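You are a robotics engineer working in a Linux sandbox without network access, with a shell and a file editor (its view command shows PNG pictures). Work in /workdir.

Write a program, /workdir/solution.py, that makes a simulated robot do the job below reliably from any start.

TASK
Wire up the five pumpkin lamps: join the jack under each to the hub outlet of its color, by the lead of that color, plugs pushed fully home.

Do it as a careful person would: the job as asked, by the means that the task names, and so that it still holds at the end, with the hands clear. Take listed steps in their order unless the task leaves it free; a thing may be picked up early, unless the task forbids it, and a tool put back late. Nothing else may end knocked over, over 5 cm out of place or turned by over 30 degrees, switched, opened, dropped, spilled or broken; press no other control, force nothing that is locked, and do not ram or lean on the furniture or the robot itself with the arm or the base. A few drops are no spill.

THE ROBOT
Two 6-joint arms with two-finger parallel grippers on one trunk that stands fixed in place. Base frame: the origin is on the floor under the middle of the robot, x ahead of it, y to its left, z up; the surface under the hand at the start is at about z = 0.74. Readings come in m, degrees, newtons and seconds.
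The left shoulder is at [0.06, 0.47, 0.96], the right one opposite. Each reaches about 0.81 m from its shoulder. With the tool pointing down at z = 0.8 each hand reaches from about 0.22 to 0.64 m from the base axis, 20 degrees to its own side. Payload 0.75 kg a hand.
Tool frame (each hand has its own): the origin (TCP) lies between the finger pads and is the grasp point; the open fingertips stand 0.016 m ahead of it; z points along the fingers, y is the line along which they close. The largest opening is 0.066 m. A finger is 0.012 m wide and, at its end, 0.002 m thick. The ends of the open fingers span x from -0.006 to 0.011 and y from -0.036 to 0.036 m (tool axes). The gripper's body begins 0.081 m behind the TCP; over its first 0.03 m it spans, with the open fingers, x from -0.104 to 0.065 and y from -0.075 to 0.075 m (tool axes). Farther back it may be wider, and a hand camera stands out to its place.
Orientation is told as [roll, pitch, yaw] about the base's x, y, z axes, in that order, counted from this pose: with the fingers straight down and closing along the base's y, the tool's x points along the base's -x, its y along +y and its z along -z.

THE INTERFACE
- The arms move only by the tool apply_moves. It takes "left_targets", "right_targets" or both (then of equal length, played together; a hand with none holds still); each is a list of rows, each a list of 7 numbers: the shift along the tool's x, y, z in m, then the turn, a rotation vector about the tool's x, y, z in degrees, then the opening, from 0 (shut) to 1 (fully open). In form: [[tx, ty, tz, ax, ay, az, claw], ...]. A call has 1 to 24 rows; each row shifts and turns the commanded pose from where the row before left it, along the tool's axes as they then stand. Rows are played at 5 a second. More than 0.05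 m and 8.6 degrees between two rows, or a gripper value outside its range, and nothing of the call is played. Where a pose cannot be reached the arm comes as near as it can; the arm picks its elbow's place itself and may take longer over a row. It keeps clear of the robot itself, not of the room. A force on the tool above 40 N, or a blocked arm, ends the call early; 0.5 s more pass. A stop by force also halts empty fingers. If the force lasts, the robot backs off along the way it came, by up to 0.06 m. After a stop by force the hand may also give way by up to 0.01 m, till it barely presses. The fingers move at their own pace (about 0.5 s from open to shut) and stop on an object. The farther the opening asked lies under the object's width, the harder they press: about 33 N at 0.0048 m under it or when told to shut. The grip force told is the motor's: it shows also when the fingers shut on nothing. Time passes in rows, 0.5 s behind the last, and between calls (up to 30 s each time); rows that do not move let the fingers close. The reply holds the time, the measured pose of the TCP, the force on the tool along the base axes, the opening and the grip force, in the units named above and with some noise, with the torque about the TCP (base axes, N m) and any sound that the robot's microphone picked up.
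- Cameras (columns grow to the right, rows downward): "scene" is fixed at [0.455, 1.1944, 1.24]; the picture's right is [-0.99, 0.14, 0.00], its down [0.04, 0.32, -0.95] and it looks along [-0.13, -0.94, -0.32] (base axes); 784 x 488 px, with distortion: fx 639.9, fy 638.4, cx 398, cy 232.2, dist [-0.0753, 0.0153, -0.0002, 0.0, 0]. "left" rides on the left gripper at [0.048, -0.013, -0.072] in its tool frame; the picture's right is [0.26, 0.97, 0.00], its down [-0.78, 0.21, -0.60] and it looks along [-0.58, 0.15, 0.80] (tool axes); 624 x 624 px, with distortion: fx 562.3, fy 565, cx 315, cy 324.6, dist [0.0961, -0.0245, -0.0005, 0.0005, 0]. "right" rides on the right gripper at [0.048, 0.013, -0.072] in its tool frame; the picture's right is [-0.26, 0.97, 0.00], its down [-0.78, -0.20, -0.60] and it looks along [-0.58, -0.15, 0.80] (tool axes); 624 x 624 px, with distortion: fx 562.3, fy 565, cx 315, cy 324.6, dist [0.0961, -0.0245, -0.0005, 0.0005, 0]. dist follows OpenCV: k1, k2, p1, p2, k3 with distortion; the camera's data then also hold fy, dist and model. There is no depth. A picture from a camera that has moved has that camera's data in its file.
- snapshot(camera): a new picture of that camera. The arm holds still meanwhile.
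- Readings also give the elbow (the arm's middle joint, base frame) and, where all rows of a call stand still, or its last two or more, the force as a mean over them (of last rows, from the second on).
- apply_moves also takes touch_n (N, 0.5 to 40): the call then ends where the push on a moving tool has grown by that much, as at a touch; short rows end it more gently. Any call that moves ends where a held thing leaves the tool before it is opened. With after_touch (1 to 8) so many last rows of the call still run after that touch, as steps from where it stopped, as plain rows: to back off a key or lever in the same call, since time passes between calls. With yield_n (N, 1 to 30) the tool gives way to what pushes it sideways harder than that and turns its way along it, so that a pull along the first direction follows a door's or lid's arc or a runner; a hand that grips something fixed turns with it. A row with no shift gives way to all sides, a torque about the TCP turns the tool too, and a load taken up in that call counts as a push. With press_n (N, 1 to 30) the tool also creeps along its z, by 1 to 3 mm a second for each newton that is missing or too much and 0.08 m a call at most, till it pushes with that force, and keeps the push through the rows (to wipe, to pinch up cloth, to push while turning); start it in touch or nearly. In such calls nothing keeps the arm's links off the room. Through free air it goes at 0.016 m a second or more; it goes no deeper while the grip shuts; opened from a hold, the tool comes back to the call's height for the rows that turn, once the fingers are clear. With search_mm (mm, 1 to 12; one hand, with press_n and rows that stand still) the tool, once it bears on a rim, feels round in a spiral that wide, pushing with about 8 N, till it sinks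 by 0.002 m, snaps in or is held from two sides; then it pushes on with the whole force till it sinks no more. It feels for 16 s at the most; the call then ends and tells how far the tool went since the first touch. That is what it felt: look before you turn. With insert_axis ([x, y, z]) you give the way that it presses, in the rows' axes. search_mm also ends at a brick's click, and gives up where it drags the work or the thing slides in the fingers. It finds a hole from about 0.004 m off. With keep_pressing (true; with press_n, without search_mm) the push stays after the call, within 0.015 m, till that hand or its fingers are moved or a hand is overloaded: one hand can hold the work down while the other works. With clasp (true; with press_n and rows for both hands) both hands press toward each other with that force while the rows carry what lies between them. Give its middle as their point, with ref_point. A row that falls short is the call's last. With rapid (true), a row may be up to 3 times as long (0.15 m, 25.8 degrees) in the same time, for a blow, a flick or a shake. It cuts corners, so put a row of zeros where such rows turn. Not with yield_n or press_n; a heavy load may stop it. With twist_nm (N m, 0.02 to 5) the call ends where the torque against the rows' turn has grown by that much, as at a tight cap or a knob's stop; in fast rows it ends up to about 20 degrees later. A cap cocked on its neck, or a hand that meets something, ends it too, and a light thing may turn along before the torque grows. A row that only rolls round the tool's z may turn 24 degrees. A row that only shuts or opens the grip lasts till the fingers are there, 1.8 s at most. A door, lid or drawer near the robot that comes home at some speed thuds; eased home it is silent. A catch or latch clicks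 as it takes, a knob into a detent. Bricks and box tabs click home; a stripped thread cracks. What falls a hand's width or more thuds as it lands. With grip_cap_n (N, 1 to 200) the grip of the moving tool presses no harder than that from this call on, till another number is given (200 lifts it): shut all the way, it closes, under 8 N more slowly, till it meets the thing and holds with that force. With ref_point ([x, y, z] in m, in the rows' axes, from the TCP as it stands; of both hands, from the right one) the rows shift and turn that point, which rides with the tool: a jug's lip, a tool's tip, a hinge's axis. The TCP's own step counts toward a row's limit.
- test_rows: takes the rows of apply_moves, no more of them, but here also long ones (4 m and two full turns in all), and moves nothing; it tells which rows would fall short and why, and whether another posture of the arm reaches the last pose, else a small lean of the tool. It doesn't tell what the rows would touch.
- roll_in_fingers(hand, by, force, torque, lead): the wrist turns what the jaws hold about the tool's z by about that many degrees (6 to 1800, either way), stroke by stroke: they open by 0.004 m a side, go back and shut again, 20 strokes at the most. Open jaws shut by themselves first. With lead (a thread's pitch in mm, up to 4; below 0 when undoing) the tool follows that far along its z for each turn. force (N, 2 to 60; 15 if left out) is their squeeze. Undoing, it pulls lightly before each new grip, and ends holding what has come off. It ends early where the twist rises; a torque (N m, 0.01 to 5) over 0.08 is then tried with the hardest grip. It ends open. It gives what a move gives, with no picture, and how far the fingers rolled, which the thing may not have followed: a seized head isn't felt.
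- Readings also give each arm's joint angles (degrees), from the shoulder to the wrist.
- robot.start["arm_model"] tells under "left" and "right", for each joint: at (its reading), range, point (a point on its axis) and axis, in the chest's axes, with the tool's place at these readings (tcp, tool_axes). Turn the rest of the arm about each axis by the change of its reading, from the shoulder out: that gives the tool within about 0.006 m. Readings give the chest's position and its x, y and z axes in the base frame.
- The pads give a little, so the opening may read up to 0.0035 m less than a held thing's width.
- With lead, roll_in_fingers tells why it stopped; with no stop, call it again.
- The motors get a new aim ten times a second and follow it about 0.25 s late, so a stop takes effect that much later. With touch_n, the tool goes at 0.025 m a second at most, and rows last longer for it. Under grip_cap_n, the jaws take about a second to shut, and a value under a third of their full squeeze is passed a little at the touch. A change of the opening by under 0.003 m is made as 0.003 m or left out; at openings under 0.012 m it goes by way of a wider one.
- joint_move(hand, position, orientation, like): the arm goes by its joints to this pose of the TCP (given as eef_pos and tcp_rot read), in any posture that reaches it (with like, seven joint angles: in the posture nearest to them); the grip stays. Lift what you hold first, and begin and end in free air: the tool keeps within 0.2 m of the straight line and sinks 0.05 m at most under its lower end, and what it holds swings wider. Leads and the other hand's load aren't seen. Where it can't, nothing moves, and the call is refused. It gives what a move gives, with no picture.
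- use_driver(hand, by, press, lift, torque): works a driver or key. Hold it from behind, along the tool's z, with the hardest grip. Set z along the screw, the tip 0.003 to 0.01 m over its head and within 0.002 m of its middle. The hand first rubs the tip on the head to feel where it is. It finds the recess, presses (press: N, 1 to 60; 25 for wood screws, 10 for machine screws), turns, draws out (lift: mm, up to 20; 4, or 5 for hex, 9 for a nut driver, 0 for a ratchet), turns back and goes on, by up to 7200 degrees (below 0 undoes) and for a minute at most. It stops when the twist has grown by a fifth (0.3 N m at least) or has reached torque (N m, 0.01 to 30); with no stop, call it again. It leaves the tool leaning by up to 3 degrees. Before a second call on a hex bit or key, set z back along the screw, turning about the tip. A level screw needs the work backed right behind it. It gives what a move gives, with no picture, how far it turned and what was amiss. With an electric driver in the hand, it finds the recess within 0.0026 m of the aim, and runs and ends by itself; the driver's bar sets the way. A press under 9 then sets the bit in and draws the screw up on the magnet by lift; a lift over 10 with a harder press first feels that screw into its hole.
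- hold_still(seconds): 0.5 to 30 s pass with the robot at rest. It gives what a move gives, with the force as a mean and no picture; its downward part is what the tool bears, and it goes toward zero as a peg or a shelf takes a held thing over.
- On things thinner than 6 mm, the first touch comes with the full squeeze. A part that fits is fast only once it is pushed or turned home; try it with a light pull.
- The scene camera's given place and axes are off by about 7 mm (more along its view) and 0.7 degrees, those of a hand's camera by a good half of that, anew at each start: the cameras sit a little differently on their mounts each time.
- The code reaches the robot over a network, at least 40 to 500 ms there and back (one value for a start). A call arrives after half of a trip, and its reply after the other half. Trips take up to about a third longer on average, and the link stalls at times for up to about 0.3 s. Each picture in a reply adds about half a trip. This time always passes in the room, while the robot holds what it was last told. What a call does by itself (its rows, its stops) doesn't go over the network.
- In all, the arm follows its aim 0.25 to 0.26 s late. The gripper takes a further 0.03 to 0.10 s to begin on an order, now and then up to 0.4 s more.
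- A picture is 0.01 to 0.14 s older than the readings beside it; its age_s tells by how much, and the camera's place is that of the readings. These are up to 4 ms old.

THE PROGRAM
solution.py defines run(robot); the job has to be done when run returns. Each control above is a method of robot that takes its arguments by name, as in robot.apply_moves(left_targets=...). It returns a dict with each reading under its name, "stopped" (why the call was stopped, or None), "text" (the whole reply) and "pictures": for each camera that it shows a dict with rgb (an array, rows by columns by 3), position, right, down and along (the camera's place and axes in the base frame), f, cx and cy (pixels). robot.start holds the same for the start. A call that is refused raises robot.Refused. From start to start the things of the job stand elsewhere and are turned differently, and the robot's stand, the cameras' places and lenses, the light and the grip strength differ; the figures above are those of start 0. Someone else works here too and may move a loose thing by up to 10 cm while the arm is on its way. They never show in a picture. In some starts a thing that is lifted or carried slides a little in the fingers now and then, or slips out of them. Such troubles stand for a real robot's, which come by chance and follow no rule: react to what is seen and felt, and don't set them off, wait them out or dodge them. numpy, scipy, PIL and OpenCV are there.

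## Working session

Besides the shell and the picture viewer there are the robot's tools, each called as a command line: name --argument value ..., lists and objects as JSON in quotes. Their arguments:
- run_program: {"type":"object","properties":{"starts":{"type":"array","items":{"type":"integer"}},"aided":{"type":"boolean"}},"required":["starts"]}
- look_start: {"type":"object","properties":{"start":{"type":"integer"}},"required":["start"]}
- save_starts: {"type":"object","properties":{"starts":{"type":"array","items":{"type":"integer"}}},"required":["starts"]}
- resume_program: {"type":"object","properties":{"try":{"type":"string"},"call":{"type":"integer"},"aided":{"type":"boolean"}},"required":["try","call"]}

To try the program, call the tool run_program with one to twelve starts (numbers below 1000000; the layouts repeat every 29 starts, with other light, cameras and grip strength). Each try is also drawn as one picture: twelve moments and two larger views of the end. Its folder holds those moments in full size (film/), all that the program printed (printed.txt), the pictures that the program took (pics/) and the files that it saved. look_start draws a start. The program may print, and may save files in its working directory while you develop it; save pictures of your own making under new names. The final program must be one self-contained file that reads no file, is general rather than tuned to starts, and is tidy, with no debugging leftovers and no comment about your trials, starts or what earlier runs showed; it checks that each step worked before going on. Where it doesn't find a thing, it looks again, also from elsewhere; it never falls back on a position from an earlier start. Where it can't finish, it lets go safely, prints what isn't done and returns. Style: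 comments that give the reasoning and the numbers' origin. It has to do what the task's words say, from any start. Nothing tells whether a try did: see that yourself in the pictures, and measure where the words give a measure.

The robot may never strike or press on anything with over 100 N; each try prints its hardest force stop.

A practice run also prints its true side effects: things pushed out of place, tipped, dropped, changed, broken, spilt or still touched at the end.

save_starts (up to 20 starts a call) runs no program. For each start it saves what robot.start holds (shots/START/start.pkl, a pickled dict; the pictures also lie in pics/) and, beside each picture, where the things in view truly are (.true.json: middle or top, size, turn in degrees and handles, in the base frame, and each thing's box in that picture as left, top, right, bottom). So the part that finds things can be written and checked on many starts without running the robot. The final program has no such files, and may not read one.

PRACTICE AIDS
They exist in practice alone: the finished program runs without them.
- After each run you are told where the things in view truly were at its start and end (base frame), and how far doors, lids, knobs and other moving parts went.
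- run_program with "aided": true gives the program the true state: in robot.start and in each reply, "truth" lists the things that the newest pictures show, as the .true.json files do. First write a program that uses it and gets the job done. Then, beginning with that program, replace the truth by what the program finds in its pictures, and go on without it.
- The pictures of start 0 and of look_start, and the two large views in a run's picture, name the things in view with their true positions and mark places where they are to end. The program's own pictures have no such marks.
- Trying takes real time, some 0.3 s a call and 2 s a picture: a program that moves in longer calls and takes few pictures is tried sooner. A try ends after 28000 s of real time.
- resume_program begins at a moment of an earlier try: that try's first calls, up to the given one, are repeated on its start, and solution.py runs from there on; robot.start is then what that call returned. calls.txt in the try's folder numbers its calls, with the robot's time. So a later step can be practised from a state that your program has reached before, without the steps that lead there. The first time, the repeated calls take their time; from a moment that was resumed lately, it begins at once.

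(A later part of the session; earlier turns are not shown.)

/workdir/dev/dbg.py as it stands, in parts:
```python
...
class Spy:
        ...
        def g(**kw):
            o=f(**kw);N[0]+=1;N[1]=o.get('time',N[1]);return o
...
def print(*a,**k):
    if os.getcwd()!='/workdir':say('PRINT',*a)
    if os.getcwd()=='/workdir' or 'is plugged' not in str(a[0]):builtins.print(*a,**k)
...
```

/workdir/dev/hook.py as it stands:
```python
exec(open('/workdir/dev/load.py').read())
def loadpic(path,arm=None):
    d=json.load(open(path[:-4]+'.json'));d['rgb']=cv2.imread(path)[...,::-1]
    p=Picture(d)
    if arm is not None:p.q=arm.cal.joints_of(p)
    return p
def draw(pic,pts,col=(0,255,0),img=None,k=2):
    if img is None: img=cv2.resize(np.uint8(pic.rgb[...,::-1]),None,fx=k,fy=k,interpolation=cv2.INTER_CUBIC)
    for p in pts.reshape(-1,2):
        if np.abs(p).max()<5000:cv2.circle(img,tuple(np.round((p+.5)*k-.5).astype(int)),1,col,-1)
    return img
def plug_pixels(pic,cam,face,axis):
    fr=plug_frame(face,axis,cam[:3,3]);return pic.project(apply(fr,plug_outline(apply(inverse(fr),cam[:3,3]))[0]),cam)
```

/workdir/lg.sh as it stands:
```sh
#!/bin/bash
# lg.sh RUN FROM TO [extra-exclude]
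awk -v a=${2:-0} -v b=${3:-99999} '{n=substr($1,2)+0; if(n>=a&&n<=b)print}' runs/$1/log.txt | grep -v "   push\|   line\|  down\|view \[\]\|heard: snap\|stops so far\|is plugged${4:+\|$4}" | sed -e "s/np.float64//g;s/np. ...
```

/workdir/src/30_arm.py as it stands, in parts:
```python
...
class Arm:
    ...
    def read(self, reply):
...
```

View /workdir/viz/g.png

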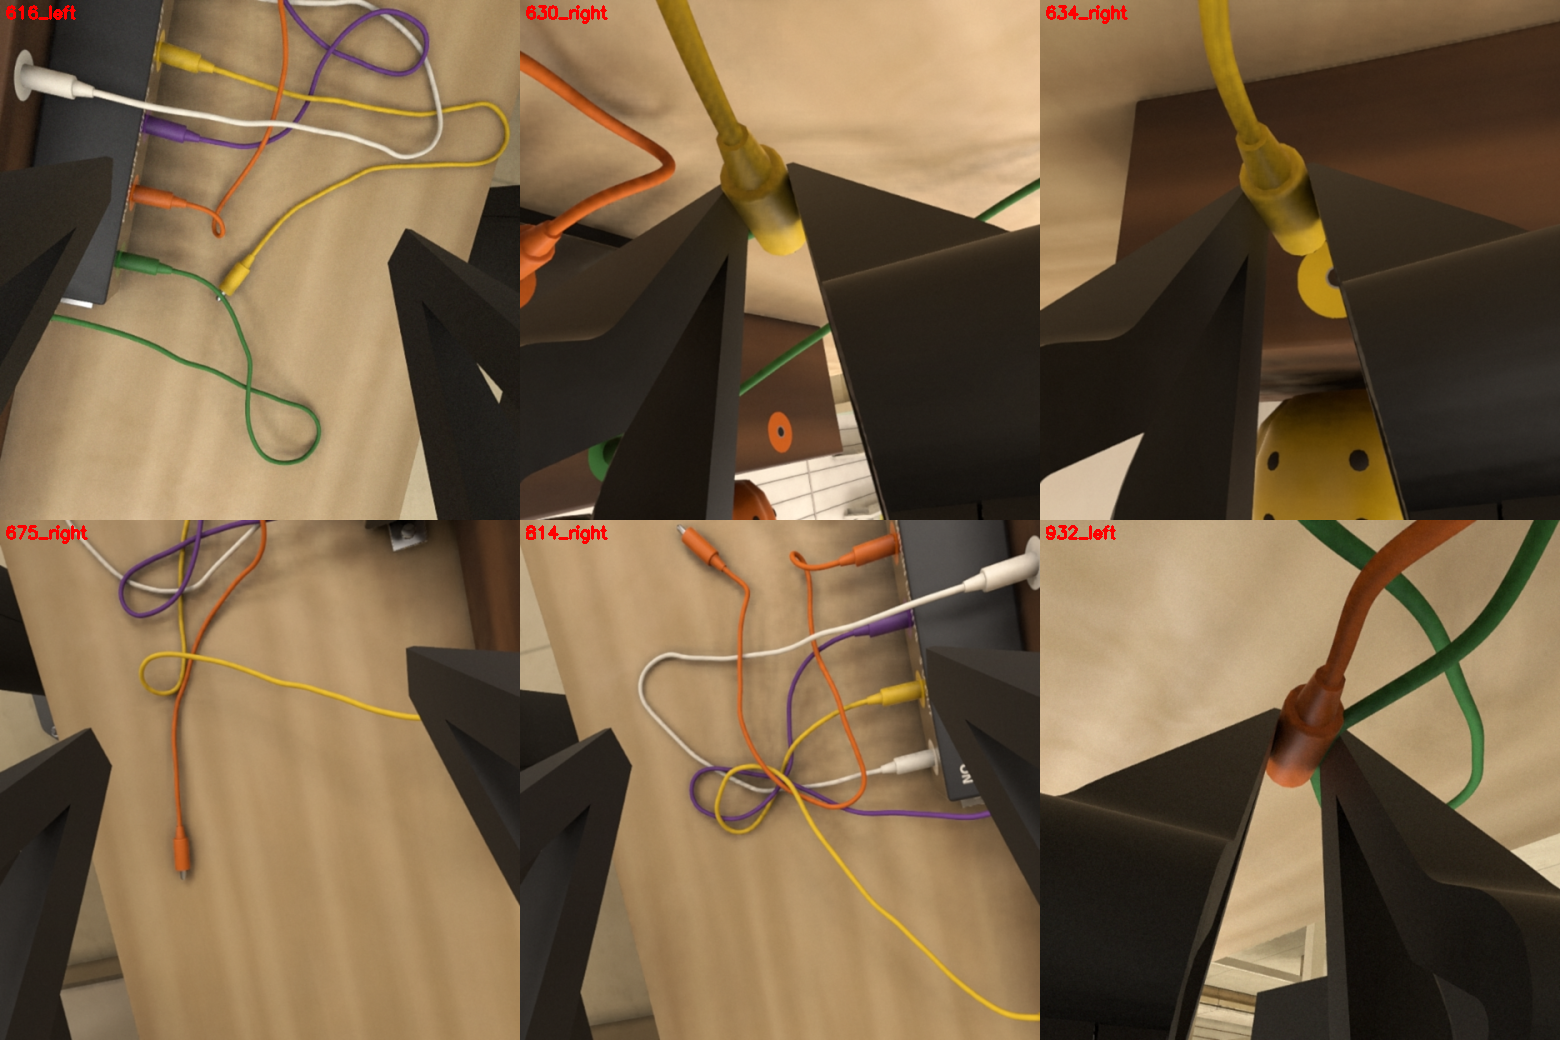

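```bash
cd /workdir; cat dev/lay.py; ls shots | head -40; ls shots/4 shots/4/pics; python3 - <<'E'
import json,glob
print(open(glob.glob('shots/4/pics/*scene*.true.json')[0]).read()[:3000])
E
```

```text
exec(open('/workdir/dev/hook.py').read())
def layout(s):
    th=json.load(open(f'/workdir/shots/{s}/pics/000_scene.true.json'))['things']
    sw=[t for t in th if 'switch' in t['name']]
    out=[]
    for t in th:
        if t['name'].endswith('plug'):
            c=t['name'].split()[0];lead=[l for l in th if l['name']==c+' lead'][0]
            p=np.array(t['centre']);ax=direction(rad(t['yaw']+90))
            if (p-lead['centre'])@ax<0:ax=-ax
            out.append(Plug(c,p+ax*0.013,ax))
    return (np.array(sw[0]['centre'][:2])-[0.033,-0.096] if sw else None),sorted(out,key=lambda p:p.colour)
if __name__=='__main__':
  for s in range(29):
    f,ps=layout(s)
    print(s,f,' '.join('%s(%d,%d,%d)'%(p.colour[0],p.face[0]*1e3,p.face[1]*1e3,np.degrees(p.yaw)) for p in ps))
0
1
10
11
12
13
14
15
16
17
18
19
2
20
21
22
23
24
25
26
27
28
3
4
5
6
7
8
9
shots/4:
pics
start.pkl

shots/4/pics:
000_left.json
000_left.png
000_left.true.json
000_right.json
000_right.png
000_right.true.json
000_scene.json
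000_scene.png
000_scene.true.json
{"time_s": 0.0, "things": [{"name": "orange lead", "centre": [0.383, -0.271, 0.744], "corners": [[0.438, -0.179, 0.742], [0.292, -0.354, 0.746], [0.328, -0.384, 0.747], [0.459, -0.194, 0.742]], "top_z": 0.747, "box": [350, 190, 433, 225]}, {"name": "orange lead plug", "centre": [0.282, -0.372, 0.746], "size": [0.012, 0.012, 0.046], "yaw": 155.0, "tilt": 89, "foot_top_z": [0.739, 0.754], "box": [431, 189, 443, 197]}, {"name": "orange lead plug", "centre": [0.316, -0.4, 0.746], "size": [0.012, 0.012, 0.046], "yaw": 154.0, "tilt": 89, "foot_top_z": [0.739, 0.754], "box": [418, 186, 429, 193]}, {"name": "green lead", "centre": [0.424, 0.39, 0.742], "corners": [[0.428, 0.496, 0.742], [0.398, 0.494, 0.742], [0.413, 0.266, 0.746], [0.455, 0.27, 0.746]], "top_z": 0.746, "box": [257, 349, 329, 499]}, {"name": "green lead plug", "centre": [0.415, 0.246, 0.746], "size": [0.012, 0.012, 0.046], "yaw": 46.0, "tilt": 90, "foot_top_z": [0.74, 0.752], "box": [324, 330, 335, 352]}, {"name": "green lead plug", "centre": [0.456, 0.249, 0.746], "size": [0.012, 0.012, 0.046], "yaw": 178.0, "tilt": 90, "foot_top_z": [0.74, 0.752], "box": [293, 330, 305, 351]}, {"name": "white lead", "centre": [0.309, -0.265, 0.742], "corners": [[0.299, -0.142, 0.746], [0.259, -0.152, 0.746], [0.322, -0.373, 0.742], [0.354, -0.365, 0.742]], "top_z": 0.746, "box": [405, 193, 446, 230]}, {"name": "white lead plug", "centre": [0.254, -0.132, 0.746], "size": [0.012, 0.012, 0.046], "yaw": 39.0, "tilt": 90, "foot_top_z": [0.74, 0.752], "box": [445, 229, 454, 239]}, {"name": "white lead plug", "centre": [0.294, -0.121, 0.746], "size": [0.012, 0.012, 0.046], "yaw": -174.0, "tilt": 90, "foot_top_z": [0.74, 0.752], "box": [424, 230, 432, 241]}, {"name": "purple lead", "centre": [0.405, 0.122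, 0.742], "corners": [[0.415, 0.228, 0.742], [0.386, 0.225, 0.742], [0.377, 0.017, 0.746], [0.411, -0.007, 0.746]], "top_z": 0.746, "box": [327, 259, 377, 339]}, {"name": "purple lead plug", "centre": [0.365, 0.0, 0.746], "size": [0.012, 0.012, 0.046], "yaw": 145.0, "tilt": 90, "foot_top_z": [0.74, 0.753], "box": [376, 256, 394, 268]}, {"name": "purple lead plug", "centre": [0.399, -0.024, 0.746], "size": [0.012, 0.012, 0.046], "yaw": 143.0, "tilt": 90, "foot_top_z": [0.74, 0.753], "box": [358, 250, 376, 261]}, {"name": "yellow lead", "centre": [0.284, 0.205, 0.742], "corners": [[0.267, 0.328, 0.746], [0.262, 0.099, 0.742], [0.299, 0.099, 0.742], [0.309, 0.327, 0.746]], "top_z": 0.746, "box": [401, 290, 447, 384]}, {"name": "yellow lead plug", "centre": [0.267, 0.349, 0.746], "size": [0.012, 0.012, 0.046], "yaw": 175.0, "tilt": 90, "foot_top_z": [0.74, 0.753], "box": [429, 383, 441, 411]}, {"name": "yellow lead plug", "centre": [0.309, 0.348, 0.746], "size": [0.012, 0.012, 0.046], "yaw": 174.0, "tilt": 90, "foot_top_z": [0.74, 0.753], "box": [393, 380, 406, 408]}, {"name": "battery hub switch", "centre": [0.523, -0.096, 0.802], "handles": [[0.523, -0.096, 0.804]], "moves": "slides", "axis": [0.0, -1.0, 0.0], "
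```

```bash
cd /workdir; ./lg.sh 023_start13 100 900 | grep -v "rings\|held\|  seen\|width\|mark\|   end" | cut -c1-150 | awk '!/view/ || (NR<75)' | head -90
```

```text
[142] view [p(441.0,-318.4,746.0,-58,-0|1.00), p(474.4,-295.4,746.0,-57,-0|1.00), o(388.3,-482.5,746.0,-88,0|0.97), o(429.5,-480.0,746.1,-85,0|0.97), 
[142] == slot 0 white outlet (w(284.1,-187.3,746.0,107,-0|0.88), 'right', ([-0.8,  0. ,  0.6]), 'lean 0', True)
[184] view [p(474.5,-295.4,746.0,-57,-0|1.00), p(440.1,-319.1,746.0,-58,-0|0.98), o(429.7,-480.1,746.1,-85,0|0.97), o(389.1,-481.7,746.1,-89,0|0.97)]
[184] == slot 2 purple outlet (p(474.5,-295.4,746.0,-57,-0|1.00), 'right', ([-0.8,  0. ,  0.6]), 'lean 8', True)
[227] view [o(429.6,-479.8,746.1,-85,0|0.97), o(389.0,-481.7,746.1,-89,0|0.97), p(441.7,-320.8,746.0,-58,-0|0.93)]
[227] == slot 6 purple jack (p(441.7,-320.8,746.0,-58,-0|0.93), 'right', ([-0.8,  0. ,  0.6]), 'lean 0', True)
[277] view [g(275.6,-34.5,746.2,-66,0|0.96)]
[281] view [w(241.8,-197.3,746.2,96,0|0.78)]
[281] == slot 8 green jack (g(275.6,-34.5,746.2,-66,0|0.96), 'left', ([-0.8,  0. ,  0.6]), 'lean -15', True)
[329] view [o(388.0,-481.3,746.0,-89,-0|1.00), o(429.0,-471.9,746.0,-86,-0|0.98)]
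[329] == slot 3 orange outlet (o(429.0,-471.9,746.0,-86,-0|0.98), 'right', ([-0.8,  0. ,  0.6]), 'lean 0', True)
[371] view [y(297.5,354.4,746.0,112,-0|0.95), y(260.1,328.6,746.0,110,-0|0.93)]
[378] == slot 1 yellow outlet (y(297.5,354.4,746.0,112,-0|0.95), 'left', ([-0.8,  0. ,  0.6]), 'lean 0', False)
[388]   spot y(390.4,-40.0,746.0,-20,0|1.00) 0.44995792190189515
[398] view [y(387.5,-34.9,746.0,14,-0|0.87)]
[398] == slot 1 yellow outlet (y(387.5,-34.9,746.0,14,-0|0.87), 'right', ([-0.8,  0. ,  0.6]), 'lean 0', True)
[441] view [o(394.5,-454.9,746.0,-70,0|0.97)]
[444] view [o(394.1,-454.5,746.0,-70,-0|1.00)]
[448] view [y(271.6,247.3,746.0,111,-0|0.92)]
[451] view [y(271.7,249.0,746.0,111,-0|0.96)]
[460] view [y(271.1,247.7,746.0,110,-0|0.91)]
[473] view [o(394.4,-453.9,746.1,-70,0|0.93)]
[473] == slot 7 white jack None
[473]   tow [ 226.  -194.   741.8] w(339.9,-168.5,741.8,14,0|1.00) [100.4  72.    0. ] ('right', (0.0), True)
[496] view [o(394.0,-454.6,746.0,-71,-0|0.95)]
[499] view [o(393.3,-454.0,746.0,-71,-0|1.00)]
[503] view [y(270.8,236.0,746.0,127,-0|0.87)]
[506] view [y(270.6,238.1,746.0,127,-0|0.86)]
[515] view [y(270.0,236.6,746.0,126,-0|0.96)]
[528] view [o(393.8,-453.5,746.2,-71,0|0.97)]
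[528] == slot 7 white jack None
[528]   tow [ 226.  -152.   741.8] w(255.3,-161.6,741.8,-17,0|1.00) [106.4 -40.    0. ] ('right', (0.2617993877991494), True)
[549] view [o(393.8,-456.0,746.2,-81,0|0.97)]
[552] view [o(393.3,-455.9,746.0,-81,0|1.00)]
[556] view [y(270.3,236.2,746.0,127,-0|0.92)]
[559] view [y(270.4,238.2,746.0,126,-0|0.91)]
[568] view [y(270.1,236.4,746.0,126,-0|0.96)]
[581] view [o(393.6,-455.1,746.0,-81,-0|0.92)]
[581] == slot 7 white jack None
[581]   tow [ 226.  -174.   741.8] w(256.8,-178.4,741.8,-5,-0|1.00) [104.4 -60.    0. ] ('right', (0.0), True)
[593] PRINT Setback: the right arm was stopped: stopped in row 2 (right hand): the force on the tool passed its limit at 43 N ; .
[601] view [o(393.9,-455.9,746.0,-81,0|0.97)]
[604] view [o(393.1,-455.8,746.0,-81,-0|1.00)]
[608] view [y(270.4,236.0,746.0,127,-0|0.90)]
[611] view [y(270.7,238.1,746.0,127,-0|0.90)]
[620] view [y(270.1,236.3,746.0,126,-0|1.00)]
[633] view [o(393.8,-455.1,746.0,-81,-0|0.92)]
[633] == slot 7 white jack None
[633]   tow [ 226.  -174.   741.8] w(273.5,-175.5,741.8,5,-0|1.00) [108.4  -2.    0. ] ('right', (0.0), False)
[646] PRINT Setback: the right arm was stopped: stopped in row 1 (right hand): the force on the tool passed its limit at 40 N ; .
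[651] view [o(393.4,-455.8,746.0,-81,-0|1.00)]
[655] view [y(270.4,236.2,746.0,127,-1|0.88)]
[659] == slot 9 orange jack (o(393.4,-455.8,746.0,-81,-0|1.00), 'right', ([-0.8,  0. ,  0.6]), 'lean 0', False)
[667]   spot o(350.4,-120.0,746.0,-80,0|1.00) 0.7726553341318414
[683] view [o(353.8,-120.3,746.0,-109,-0|0.69)]
[683] == slot 9 orange jack (o(353.8,-120.3,746.0,-109,-0|0.69), 'left', ([-0.8,  0. ,  0.6]), 'lean 8', True)
[729] view [y(270.3,237.9,746.0,127,-0|0.84)]
[732] view [y(270.4,236.2,746.0,127,-0|0.93)]
[736] == slot 5 yellow jack (y(270.4,236.2,746.0,127,-0|0.93), 'left', ([-0.8,  0. ,  0.6]), 'lean 8', False)
[747]   spot y(290.4,160.0,746.0,80,0|1.00) 1.446612622829413
[756] view [y(283.0,160.3,746.0,104,-0|0.89)]
[756] == slot 5 yellow jack (y(283.0,160.3,746.0,104,-0|0.89), 'right', ([-0.8,  0. ,  0.6]), 'lean -8', True)
[798] view [p(395.6,-121.3,746.0,107,-0|0.56)]
[833] == slot 7 white jack None
[833]   tow [ 226.  -170.   741.8] w(287.9,-166.1,741.8,11,0|1.00) [114.4   8.    0. ] ('right', (0.0), False)
[883] == slot 7 white jack None
[883]   tow [ 226.  -188.   741.8] w(267.3,-191.9,741.8,-3,-0|1.00) [114.4  10.    0. ] ('right', (0.0), False)
[896] PRINT Setback: the right arm was stopped: stopped in row 1 (right hand): the force on the tool passed its limit at 40 N ; .
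```

```bash
cd /workdir; python3 dev/lay.py | cut -c1-220; which gcc cc g++ clang; python3 -c "import mujoco" 2>&1 | tail -1; python3 -c "import numba" 2>&1 | tail -1
```

```text
0 [0.5 0. ] g(414,157,-112) g(447,139,-122) o(243,-429,-91) o(289,-414,-86) p(423,13,-122) p(459,-6,-122) w(286,-122,67) w(318,-122,68) y(262,384,107) y(300,399,108)
1 [0.5 0.1] g(440,204,-95) g(476,192,-114) o(274,-337,-94) o(315,-339,-96) p(346,-123,-82) p(387,-115,-83) w(463,-146,101) w(510,-153,74) y(378,417,83) y(420,415,83)
2 [0.5 0. ] g(445,237,-47) g(478,255,-67) o(246,-378,-90) o(287,-375,-91) p(450,-192,-57) p(483,-166,-56) w(474,-239,107) w(522,-243,80) y(257,439,93) y(299,444,93)
3 [0.4 0.1] g(329,275,-66) g(366,282,-84) o(231,-363,-102) o(271,-370,-104) p(358,-93,-90) p(399,-90,-91) w(342,-169,145) w(382,-142,118) y(225,448,81) y(268,445,81)
4 [0.5 0. ] g(424,236,-43) g(455,236,-91) o(276,-383,-114) o(310,-411,-116) p(357,-10,-125) p(391,-34,-127) w(245,-121,129) w(292,-108,96) y(268,361,85) y(310,360,84)
5 [0.5 0.1] g(381,215,-91) g(424,231,-69) o(381,-293,-94) o(423,-294,-94) p(340,7,-85) p(381,3,-91) w(399,-119,105) w(447,-122,80) y(254,406,109) y(294,420,108)
6 [0.4 0.1] g(235,141,-96) g(270,128,-116) o(233,-399,-100) o(275,-405,-102) p(260,-57,-103) p(301,-63,-103) w(380,-111,117) w(418,-92,113) y(301,567,72) y(342,557,72)
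7 [ 0.4 -0. ] g(362,213,-58) g(398,226,-76) p(329,-187,-85) p(369,-181,-86) w(424,-316,81) w(466,-339,53) y(188,400,85) y(230,400,85)
8 [ 0.5 -0. ] g(365,176,-110) g(397,156,-127) o(256,-364,-100) o(297,-369,-100) p(347,-92,-129) p(381,-116,-127) w(424,-241,87) w(468,-260,59) y(264,336,85) y(306,336,85)
9 [0.5 0. ] g(265,66,-64) g(303,84,-64) o(272,-310,-102) o(315,-315,-96) p(282,-19,-129) p(316,-39,-127) w(454,-210,130) w(496,-190,110) y(285,388,98) y(325,398,99)
10 [0.5 0. ] g(358,233,-80) g(396,229,-95) o(400,-517,-58) o(434,-493,-59) p(376,-65,-78) p(415,-46,-68) w(419,-281,134) w(464,-263,107) y(248,326,114) y(288,343,111)
11 [ 0.5 -0. ] g(464,158,-56) g(499,171,-74) o(377,-548,174) o(431,-555,-98) p(380,-213,-126) p(415,-236,-125) w(483,-289,91) w(524,-309,49) y(287,293,77) y(329,286,76)
12 [0.5 0. ] g(463,225,-74) g(502,227,-87) o(271,-441,-81) o(312,-432,-81) p(385,-205,-64) p(422,-188,-68) w(472,-158,90) w(516,-174,63) y(281,324,96) y(323,331,95)
13 [ 0.5 -0.1] g(268,-7,-95) g(310,-14,-94) o(386,-479,-89) o(427,-477,-86) p(438,-316,-65) p(472,-294,-62) w(241,-208,140) w(283,-185,112) y(258,336,106) y(297,354,111)
14 [0.5 0.1] g(438,211,-106) g(475,197,-113) o(325,-361,-87) o(367,-357,-88) p(477,-157,-125) p(513,-179,-123) w(367,-153,98) w(410,-147,93) y(275,495,111) y(313,513,111)
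15 [0.5 0. ] g(392,235,-62) g(428,253,-67) o(286,-384,-86) o(328,-379,-87) p(324,-44,-105) p(368,-40,-109) w(363,-202,119) w(411,-195,92) y(269,384,116) y(305,405,118)
16 [ 0.4 -0.1] g(339,90,-71) g(376,95,-89) o(215,-383,-117) o(245,-409,-123) p(356,-308,-78) p(390,-289,-104) w(404,-369,92) w(450,-384,66) y(215,292,88) y(257,293,86)
17 [0.5 0.1] g(421,328,-114) g(452,306,-131) o(263,-372,-127) o(298,-396,-126) p(389,-89,-94) p(430,-89,-95) w(360,-148,104) w(408,-159,72) y(261,439,105) y(300,452,104)
18 [ 0.5 -0. ] g(388,167,-58) g(424,179,-78) o(281,-533,-98) o(322,-537,-100) p(429,-265,-70) p(468,-248,-70) w(460,-325,109) w(508,-326,81) y(254,400,75) y(296,392,74)
19 [0.5 0.1] g(431,142,-121) g(468,120,-126) o(258,-364,-117) o(296,-382,-118) p(394,24,-96) p(435,19,-100) w(439,-182,122) w(485,-173,96) y(283,490,126) y(333,475,71)
20 [0.5 0.1] g(437,246,-60) g(473,262,-72) o(248,-404,-66) o(286,-386,-65) p(432,59,-131) p(464,32,-131) w(436,-191,118) w(484,-186,91) y(261,534,68) y(300,518,68)
21 [ 0.5 -0. ] g(388,115,-106) g(420,97,-123) o(302,-553,-88) o(344,-551,-90) p(424,-121,-52) p(456,-95,-52) w(356,-257,126) w(402,-244,100) y(246,265,88) y(288,262,88)
22 [0.5 0.1] g(424,310,-110) g(456,289,-127) o(274,-379,-109) o(318,-384,-96) p(359,19,-46) p(392,43,-56) w(337,-141,64) w(378,-121,95) y(259,418,85) y(301,414,85)
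23 [0.5 0. ] g(396,228,-74) g(434,230,-94) o(271,-458,-96) o(312,-461,-96) p(339,-57,-93) p(387,-62,-86) w(341,-207,92) w(386,-220,68) y(252,313,107) y(293,326,103)
24 [0.5 0. ] g(405,243,-105) g(438,226,-122) o(287,-403,-84) o(328,-397,-85) p(475,-226,-99) p(517,-231,-99) w(366,-270,146) w(405,-242,119) y(387,521,72) y(429,512,72)
25 [0.4 0.1] g(349,235,-125) g(383,220,-116) o(227,-343,-100) o(269,-349,-102) p(334,-77,-76) p(374,-65,-77) w(377,-124,55) w(412,-149,50) y(257,541,103) y(295,555,106)
26 [0.5 0. ] g(467,210,-93) g(504,199,-111) o(256,-466,-117) o(311,-473,-114) p(325,-23,-105) p(366,-32,-107) w(242,-125,129) w(287,-111,107) y(284,446,85) y(327,446,85)
27 [ 0.5 -0. ] g(422,109,-66) g(460,118,-81) o(329,-474,-90) o(370,-471,-91) p(344,-206,-83) p(385,-199,-84) w(336,-269,58) w(374,-273,77) y(247,279,68) y(287,263,68)
28 [0.5 0. ] g(356,202,-126) g(383,177,-117) o(273,-385,-88) o(315,-381,-89) p(409,-80,-69) p(448,-63,-69) w(394,-201,137) w(437,-179,110) y(253,311,109) y(293,324,109)
ModuleNotFoundError: No module named 'numba'which: no gcc in (/usr/local/sbin:/usr/local/bin:/usr/sbin:/usr/bin:/sbin:/bin)
which: no cc in (/usr/local/sbin:/usr/local/bin:/usr/sbin:/usr/bin:/sbin:/bin)
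which: no g++ in (/usr/local/sbin:/usr/local/bin:/usr/sbin:/usr/bin:/sbin:/bin)
which: no clang in (/usr/local/sbin:/usr/local/bin:/usr/sbin:/usr/bin:/sbin:/bin)
```

```bash
cd /workdir; cat > dev/laydraw.py <<'E'
import json,cv2,numpy as np
C={'white':(255,255,255),'yellow':(0,220,240),'purple':(200,60,150),'orange':(20,120,250),'green':(60,170,40)}
tiles=[]
for s in range(29):
    th=json.load(open(f'/workdir/shots/{s}/pics/000_scene.true.json'))['things']
    sw=[t for t in th if 'switch' in t['name']][0]['centre'];X0,Y0=sw[0]-0.033,sw[1]+0.096
    im=np.full((150,480,3),70,np.uint8)
    P=lambda p:(int(240-(p[1])*390),int(40-(p[0]-X0)*390))
    cv2.rectangle(im,P((X0,Y0+.122)),P((X0+.06,Y0-.122)),(0,0,0),-1);cv2.rectangle(im,P((X0+.06,Y0+.34)),P((X0+.2,Y0-.34)),(20,40,70),-1)
    cv2.line(im,P((X0-.27,1)),P((X0-.27,-1)),(0,0,255))
    for t in th:
        c=t['name'].split()[0]
        if t['name'].endswith(' lead'):
            cv2.polylines(im,[np.int32([P(p) for p in t['corners']])],True,C[c],1,cv2.LINE_AA)
        if t['name'].endswith('plug'):cv2.circle(im,P(t['centre']),4,C[c],-1)
    cv2.putText(im,'%d X0=%.2f'%(s,X0),(3,14),0,.45,(0,255,255))
    cv2.rectangle(im,(0,0),(479,149),(200,200,200))
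    tiles.append(im)
tiles+=[tiles[0]*0]
cv2.imwrite('/workdir/viz/g.png',np.vstack([np.hstack(tiles[i:i+3]) for i in range(0,30,3)]))
E
python3 dev/laydraw.py
```

```text
(no output)
```

View /workdir/viz/g.png

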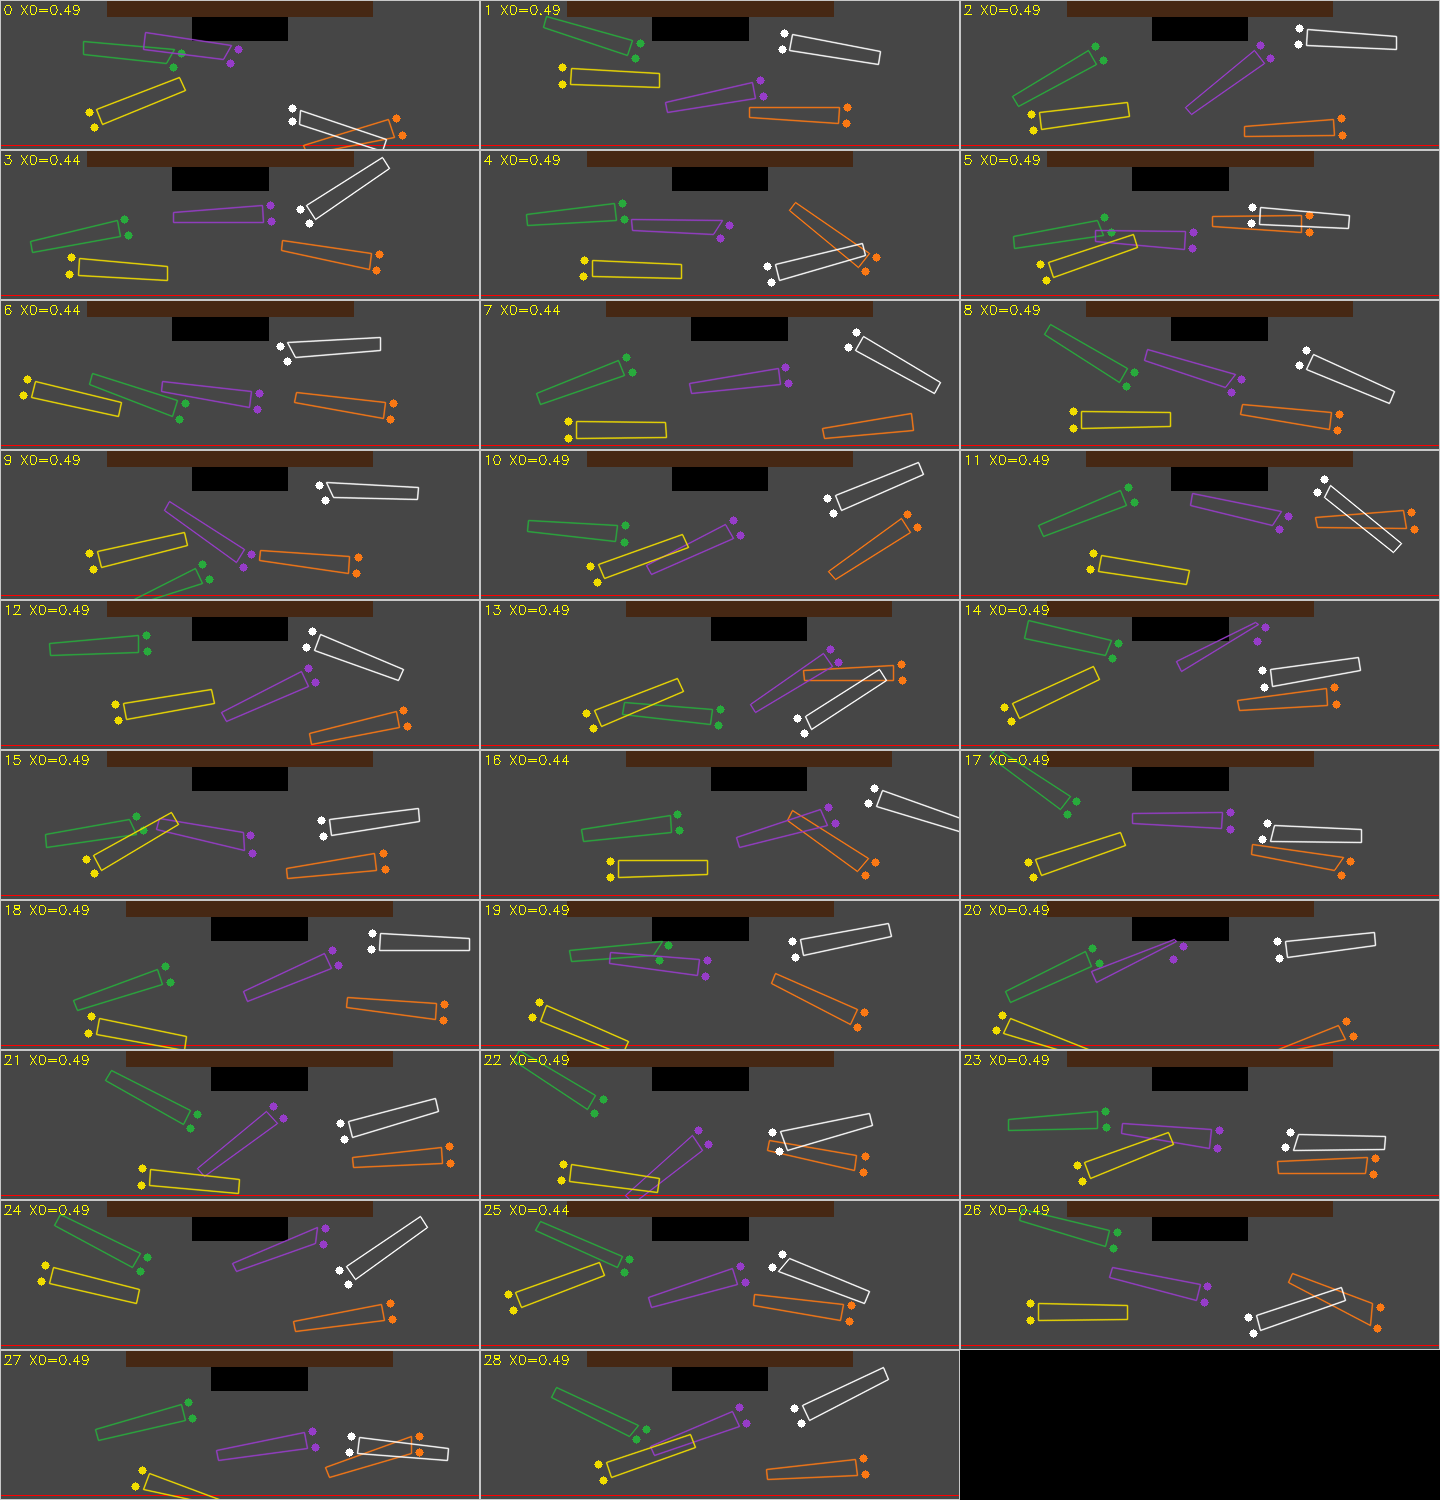

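```bash
cd /workdir; cat > dev/pushes.py <<'E'
import re,sys,glob,numpy as np
num=lambda s:[float(x) for x in re.findall(r'-?\d+\.?\d*',s)]
def pushes(pattern):
  out=[]
  for f in sorted(glob.glob('/workdir/runs/%s/log.txt'%pattern)):
    rows=[];slot=None
    for l in open(f):
        if '== slot' in l: slot=int(l.split()[3]);hand='L' if "'left'" in l else 'R'
        if '  held' in l: held=num(l)[1:]
        if '  rings' in l: lean=num(l.split('lean')[1])
        if '   push' in l: rows.append(num(l))
        if '   end' in l and rows:
            out.append(dict(run=f.split('/')[-2],slot=slot,hand=hand,rows=np.array([r[:9] for r in rows]),ok='True' in l,end=num(l),held=held,lean=lean[0],q=lean[1:]));rows=[]
        if 'Setback' in l: rows=[]
  return out
if __name__=='__main__':
  P=pushes(sys.argv[1])
  P.sort(key=lambda p:p['rows'][:,4].max())
  for p in P:
    r=p['rows'];i=np.argmax(r[:,1]>1.5);k=r[:,4].argmax()
    print(p['run'][9:].rjust(2),int(r[0,0]),p['slot'],p['hand'],'ok' if p['ok'] else 'NO','F %4.1f x %4.1f c(%4.1f %4.1f) d(%4.1f %4.1f) Fyz(%5.1f %5.1f) F0 %5.1f pit %5.1f n %d'%(r[k,4],r[k,1],*r[i,2:4],*(r[k,2:4]-r[i,2:4]),*r[k,6:8],r[0,5],p['held'][4],len(r)))
E
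python3 dev/pushes.py '023_*' | awk 'NR%3==1 || NR>82'
```

```text
12 271 2 R ok F 10.9 x  4.5 c( 0.2  0.5) d( 0.6 -0.1) Fyz( -7.8   1.4) F0  -4.9 pit  -2.4 n 18
12 768 4 L ok F 11.9 x  4.8 c(-0.4 -0.0) d(-0.7  0.0) Fyz(  5.6   1.7) F0  -5.1 pit  -0.2 n 19
 6 571 9 L ok F 12.1 x  5.5 c(-0.0  0.4) d( 0.0 -0.4) Fyz(  3.6   5.8) F0  -3.8 pit   0.6 n 14
11 122 4 L ok F 12.3 x  2.8 c(-0.2 -0.0) d(-0.4 -0.1) Fyz( 11.6   3.3) F0  -3.8 pit   2.4 n 20
 6 314 6 L ok F 12.6 x  3.0 c(-0.5 -0.4) d(-0.2  0.3) Fyz(  3.2  -4.6) F0  -5.4 pit   0.9 n 26
11 488 1 R ok F 12.8 x  5.6 c( 0.3  0.3) d(-0.3  0.0) Fyz(-12.3   7.4) F0  -4.5 pit  -1.0 n 17
12 232 8 L ok F 13.2 x  3.1 c(-0.8  0.6) d(-0.2  0.1) Fyz( 10.2   4.8) F0  -5.2 pit   0.9 n 16
 6 266 8 L ok F 13.3 x  5.4 c( 0.0 -0.0) d( 0.1 -0.2) Fyz(  3.3  -1.9) F0  -3.7 pit   1.8 n 19
 8 332 8 L ok F 13.4 x  2.4 c(-0.4  0.3) d(-0.1  0.0) Fyz( 10.0   4.2) F0  -4.3 pit  -1.0 n 17
 6 175 2 L ok F 13.5 x  4.0 c(-0.4  0.5) d(-0.2  0.0) Fyz(  8.7   3.4) F0  -2.8 pit   0.4 n 19
10 166 0 R ok F 13.7 x  3.4 c( 0.5  0.1) d( 0.3 -0.1) Fyz( -5.8   1.2) F0  -3.4 pit  -0.5 n 19
 8 177 2 L ok F 13.7 x  4.6 c(-0.1  0.4) d( 0.1 -0.2) Fyz( 14.4   5.9) F0  -4.9 pit  -1.8 n 17
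 7 281 2 R ok F 13.8 x  5.2 c( 0.2  0.4) d(-0.1 -0.1) Fyz( -9.8   3.0) F0  -3.6 pit  -0.5 n 18
 9 498 7 R ok F 14.0 x  5.3 c( 0.1  0.5) d( 0.0 -0.4) Fyz(-12.8   1.2) F0  -5.3 pit   0.9 n 17
 7 397 1 R ok F 14.1 x  5.2 c( 0.1  0.2) d(-0.1  0.1) Fyz( -9.9   2.4) F0  -3.7 pit  -0.3 n 19
 9 410 3 R ok F 14.3 x  4.4 c( 0.3  0.5) d(-0.1 -0.2) Fyz(-17.9   8.2) F0  -5.0 pit   1.0 n 17
 8 458 7 R ok F 14.4 x  4.3 c( 0.4  0.9) d(-0.4 -0.1) Fyz(-12.3   6.0) F0  -5.0 pit  -2.2 n 16
 6 706 5 R ok F 14.6 x  7.0 c(-0.2 -0.4) d( 0.2 -0.8) Fyz( -6.1   0.0) F0  -4.2 pit  -0.9 n 19
13 160 0 R ok F 14.8 x  6.1 c( 0.2  0.3) d(-0.1 -0.4) Fyz( -7.3   2.0) F0  -3.9 pit  -3.8 n 18
 7 217 8 L NO F 14.9 x -0.0 c( 0.7 -0.3) d(-1.3  0.8) Fyz(  8.5   8.6) F0  -3.5 pit   1.8 n 16
 5 316 8 L ok F 15.0 x  3.3 c(-0.4 -0.1) d( 0.3 -0.3) Fyz(  8.1   5.3) F0  -4.4 pit  -3.8 n 15
 8 217 4 L ok F 15.1 x  4.6 c(-0.5  0.7) d( 0.1 -0.2) Fyz( 13.5   6.3) F0  -4.2 pit  -0.5 n 17
12 317 6 R ok F 15.4 x  3.3 c( 0.5  0.3) d( 0.2 -0.1) Fyz(-10.4   2.9) F0  -5.8 pit   1.6 n 16
12 122 0 R ok F 15.5 x  3.8 c( 0.6  0.5) d(-0.1 -0.3) Fyz(-11.0   6.2) F0  -3.7 pit  -3.0 n 17
12 641 9 L ok F 15.6 x  4.8 c(-0.5  0.3) d(-0.2 -0.2) Fyz(  7.4   1.3) F0  -5.3 pit   0.0 n 18
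 6 125 0 R ok F 15.9 x  3.9 c( 1.0 -0.3) d( 0.4  1.2) Fyz( -9.3  -1.5) F0  -2.9 pit  -1.2 n 22
13 702 9 L ok F 16.1 x  3.6 c(-0.0 -0.8) d( 0.3  0.1) Fyz(  7.8  -4.4) F0  -3.9 pit  10.1 n 21
 5 406 3 R ok F 16.4 x  3.8 c( 0.0 -0.2) d( 0.1 -0.2) Fyz(-10.8   1.4) F0  -4.2 pit   0.4 n 23
 7 323 6 R ok F 16.4 x  5.4 c( 0.2 -0.6) d(-0.4  0.1) Fyz(-10.8   3.7) F0  -4.3 pit   0.4 n 20
 6 492 7 R ok F 16.5 x  3.6 c( 0.2 -0.3) d( 0.1  1.2) Fyz( -7.9  -5.9) F0  -5.0 pit  -2.5 n 27
12 404 3 R ok F 17.0 x  4.7 c( 0.3 -0.5) d( 0.3  0.3) Fyz(-10.7  -3.8) F0  -3.5 pit  -1.6 n 25
 5 600 9 L ok F 17.3 x  6.4 c(-0.0  0.2) d( 0.4 -0.6) Fyz(  4.5   0.5) F0  -4.4 pit   0.2 n 18
 5 123 0 R ok F 17.4 x  3.8 c( 0.3 -0.6) d(-0.2  0.1) Fyz(-11.8  -1.4) F0  -2.8 pit  -0.3 n 21
13 201 2 R ok F 17.5 x  4.6 c( 0.1  0.3) d( 0.5 -0.2) Fyz( -9.1   3.9) F0  -4.2 pit  -1.1 n 20
12 566 5 R ok F 17.6 x  6.4 c( 0.3 -0.1) d( 0.3 -0.8) Fyz( -5.5  -0.5) F0  -3.6 pit  -3.5 n 19
11 656 5 R ok F 18.2 x  6.9 c( 0.0 -0.4) d(-0.2 -0.2) Fyz( -6.2   5.3) F0  -4.0 pit  -0.1 n 17
11 581 7 R ok F 18.6 x  3.7 c( 0.1  0.0) d( 0.0  0.1) Fyz(-10.4   2.4) F0  -5.4 pit   0.0 n 20
 9 303 8 L ok F 19.1 x  2.3 c(-0.9  0.7) d( 0.1 -0.5) Fyz( 10.4   9.5) F0  -4.8 pit   0.3 n 17
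10 291 8 L ok F 19.8 x  2.4 c(-0.6  0.0) d(-0.4 -1.2) Fyz(  8.3   0.8) F0  -5.8 pit  -1.2 n 20
 9 142 0 R ok F 20.3 x  3.9 c(-0.0  0.2) d( 0.1 -0.3) Fyz(-13.8   5.3) F0  -2.8 pit  -0.9 n 18
 9 232 2 L ok F 21.3 x  4.1 c(-0.3  0.1) d(-0.4 -0.3) Fyz( 14.6   1.5) F0  -4.5 pit   0.1 n 24
 6 365 3 R ok F 21.7 x  5.2 c(-0.1  0.5) d( 0.3  1.6) Fyz(-13.2   2.3) F0  -2.1 pit  -1.1 n 28
 9 185 4 L ok F 22.5 x  4.2 c(-0.5 -0.3) d(-0.4 -0.2) Fyz( 10.1  -0.5) F0  -4.4 pit  -0.5 n 23
13 247 6 R ok F 23.8 x  4.4 c( 0.3 -0.7) d( 0.3 -0.9) Fyz( -7.1   0.3) F0  -5.3 pit   1.1 n 23
11 165 0 R ok F 24.5 x  4.6 c(-0.4 -0.5) d( 0.5 -0.3) Fyz(-11.0   3.1) F0  -3.9 pit  -1.2 n 23
 8 287 6 R ok F 24.8 x  4.0 c(-0.1 -1.1) d(-0.2 -0.6) Fyz(-13.2   2.9) F0  -3.9 pit  -1.1 n 21
 6 643 5 R NO F 25.9 x  8.4 c( 0.4 -0.0) d( 0.8  1.7) Fyz( -8.2   0.7) F0  -3.8 pit   2.1 n 27
 4 583 5 R NO F 26.0 x  9.7 c(-0.6  1.1) d( 2.1  1.3) Fyz( -2.5  -2.7) F0  -4.7 pit  -2.9 n 28
```

```bash
cd /workdir; f(){ awk -v a=$2 -v b=$3 '{n=substr($1,2)+0; if(n>=a&&n<=b)print}' runs/$1/log.txt | grep -v "stops so far" | cut -c1-110; }; f 023_start6 636 684 | grep -v "line"; echo; f 023_start8 295 309;  echo; f 023_start11 175 189
```

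```text
[638]   held [ 0.3  0.1 -0.4] [-0.   2.1 -0.5] bite 5.2 score 0.86 w 0.0109
[638]   rings [ 0.1  0.1 -0.1] [ 0  0  0  0  0 11  0  0  0  0] lean 0 [ 43.3  21.8 113.9 -56.7  30.5  87.9]
[643]    push [-5.8 -1.2 -0.1] 0.0 [-3.8 -2.1  0.9] 0.0109
[644]    push [-4.3  0.2 -0.4] 1.0 [-4.8 -2.2  0.7] 0.0109
[645]    push [-3.6  0.6 -0.5] 1.1 [-4.9 -2.5  0.6] 0.0109
[646]    push [-3.  -0.9 -0.7] -0.9 [-2.9 -1.1  0. ] 0.0109
[647]    push [-1.9  0.1  0.2] -0.6 [-3.2 -1.3 -0.2] 0.0109
[648]    push [0.1 0.2 1.7] 0.5 [-4.3 -1.8  0.1] 0.0109
[649]    push [0.4 0.5 0.8] -0.1 [-3.7 -0.6  1.8] 0.0109
[650]    push [ 1.5 -0.2  0.4] 0.4 [-4.2 -2.   0.6] 0.0109
[651]    push [ 2.1  0.4 -0. ] 1.3 [-5.1 -2.2  1.9] 0.0109
[652]    push [ 2.4  0.5 -0.5] 1.8 [-5.6 -2.  -0.1] 0.0109
[653]    push [ 2.9  0.7 -0.9] 5.4 [-9.2 -3.  -0.1] 0.0109
[654]    push [ 4.1  0.3 -1.4] 5.5 [-9.3 -1.4 -2.7] 0.0109
[655]    push [ 4.5  0.4 -1.5] 4.7 [-8.5 -1.7 -3.6] 0.0109
[656]    push [ 4.4  0.4 -1.4] 5.3 [-9.1 -2.8 -4.4] 0.0109
[657]    push [ 4.5  0.5 -1.5] 6.7 [-10.5  -1.3  -6.3] 0.0109
[658]    push [ 4.6  0.5 -1.4] 9.7 [-13.5  -2.2  -6.1] 0.0109
[659]    push [ 4.7  0.1 -1.3] 10.6 [-14.4  -3.2  -6.8] 0.0109
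[660]    push [ 5.9  0.5 -0.6] 8.4 [-12.2  -1.5  -7.3] 0.0109
[661]    push [ 6.4  0.6 -0.2] 13.1 [-16.9  -3.2  -6.6] 0.0109
[662]    push [7.  0.6 0.7] 15.4 [-19.2  -3.7  -3.7] 0.0109
[663]    push [7.1 0.7 0.9] 19.9 [-23.7  -5.4  -3.3] 0.0109
[664]    push [7.3 1.  1. ] 21.2 [-25.   -5.4  -2.3] 0.0109
[665]    push [8.2 1.1 1.7] 24.6 [-28.4  -6.1  -1.4] 0.0109
[666]    push [8.4 1.2 1.7] 25.9 [-29.7  -8.2   0.7] 0.0109
[667]    push [10.6  1.5  2.2] 25.6 [-29.4  -8.9   1.8] 0.0112
[668]    push [12.9  1.5  2.6] 25.2 [-29.   -7.4   1.9] 0.0112
[669]    push [14.8  1.6  2.2] 25.5 [-29.3  -7.3   3.8] 0.0112
[669]    end [14.8  1.6  2.2] False [-29.3  -7.3   3.8]
[673]   held [-9.2  0.2 -1.3] [-0.1  8.9 -0.8] bite 4.6 score 0.85 w 0.0112
[673] PRINT Setback: the plug didn't go into the yellow jack.
[674]   spot y(364.8,-220.0,746.0,-60,0|1.00) 0.1777063731810148
[679]   down [0.4 1.9 0.4] [2.3 6.  3.2]
[681] mark t=1089 [0, 1, 2, 3, 4, 6, 7, 8, 9]
[682]   !! ['heard: thud']
[684] view [y(358.3,-185.3,746.0,-70,-0|0.81)]

[295]    push [ 0.6  0.1 -0.1] 6.5 [-10.4  -3.2   3.2] 0.0106
[296]    push [ 0.7  0.1 -0.6] 5.6 [-9.5 -4.6  4.9] 0.0106
[297]    push [ 0.7 -0.1 -1.4] 8.5 [-12.4  -6.2   2.7] 0.0106
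[298]    push [ 0.8 -0.1 -1.3] 5.9 [-9.8 -5.4  1.2] 0.0106
[299]    push [ 1.1 -0.2 -1.3] 10.8 [-14.7  -7.1   0.8] 0.0106
[300]    push [ 1.5 -0.  -1.2] 11.1 [-15.   -7.2   0.9] 0.0106
[301]    push [ 1.8 -0.1 -1.1] 11.6 [-15.5  -6.    1.3] 0.0106
[302]    push [ 2.4 -0.4 -1.2] 14.8 [-18.7  -6.4   2.4] 0.0106
[303]    push [ 2.7 -0.3 -1.2] 18.9 [-22.8 -10.4   0.4] 0.0106
[304]    push [ 3.2 -0.3 -1.2] 18.0 [-21.9  -7.9   2.4] 0.0106
[305]    push [ 3.7 -0.2 -1.6] 23.4 [-27.3 -11.7   2.6] 0.0106
[306]    push [ 4.  -0.3 -1.7] 24.8 [-28.7 -13.2   2.9] 0.0106
[307]    push [ 4.3 -0.2 -1.7] 23.9 [-27.8 -10.8   0.8] 0.0106
[308]   !! ['heard: snap']
[308]    end [11.2 -0.1  0.2] True [-19.1  -7.4  -4.8]

[175]    push [ 0.4 -0.  -0.6] 4.3 [-8.2 -5.2  1.1] 0.0108
[176]    push [ 2.  -0.4 -0.5] 5.1 [-9.  -4.8  2.3] 0.0108
[177]    push [ 2.1 -0.3 -0.7] 6.7 [-10.6  -5.6   3.1] 0.0108
[178]    push [ 2.3 -0.4 -0.8] 9.4 [-13.3  -5.2   2.5] 0.0108
[179]    push [ 2.4  0.1 -0.7] 11.2 [-15.1  -6.2   3.6] 0.0108
[180]    push [ 2.7  0.2 -0.6] 14.1 [-18.   -8.1   3.2] 0.0108
[181]    push [ 2.9  0.1 -0.6] 14.0 [-17.9  -6.4   2.7] 0.0108
[182]    push [ 3.5 -0.1 -0.9] 19.2 [-23.1  -8.8   4. ] 0.0108
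[183]    push [ 3.8  0.2 -0.8] 20.1 [-24.   -9.4   1.4] 0.0108
[184]    push [ 3.9  0.3 -0.8] 20.8 [-24.7 -10.7   1.1] 0.0108
[185]    push [ 3.8  0.1 -0.8] 22.0 [-25.9  -9.    1.1] 0.0108
[186]    push [ 4.6  0.1 -0.8] 24.5 [-28.4 -11.    3.1] 0.011
[187]    push [ 4.8  0.1 -0.7] 23.2 [-27.1  -8.5   1.6] 0.0108
[188]   !! ['heard: snap']
[188]    end [10.6  0.3  2.7] True [-18.8  -4.1  -5. ]
```

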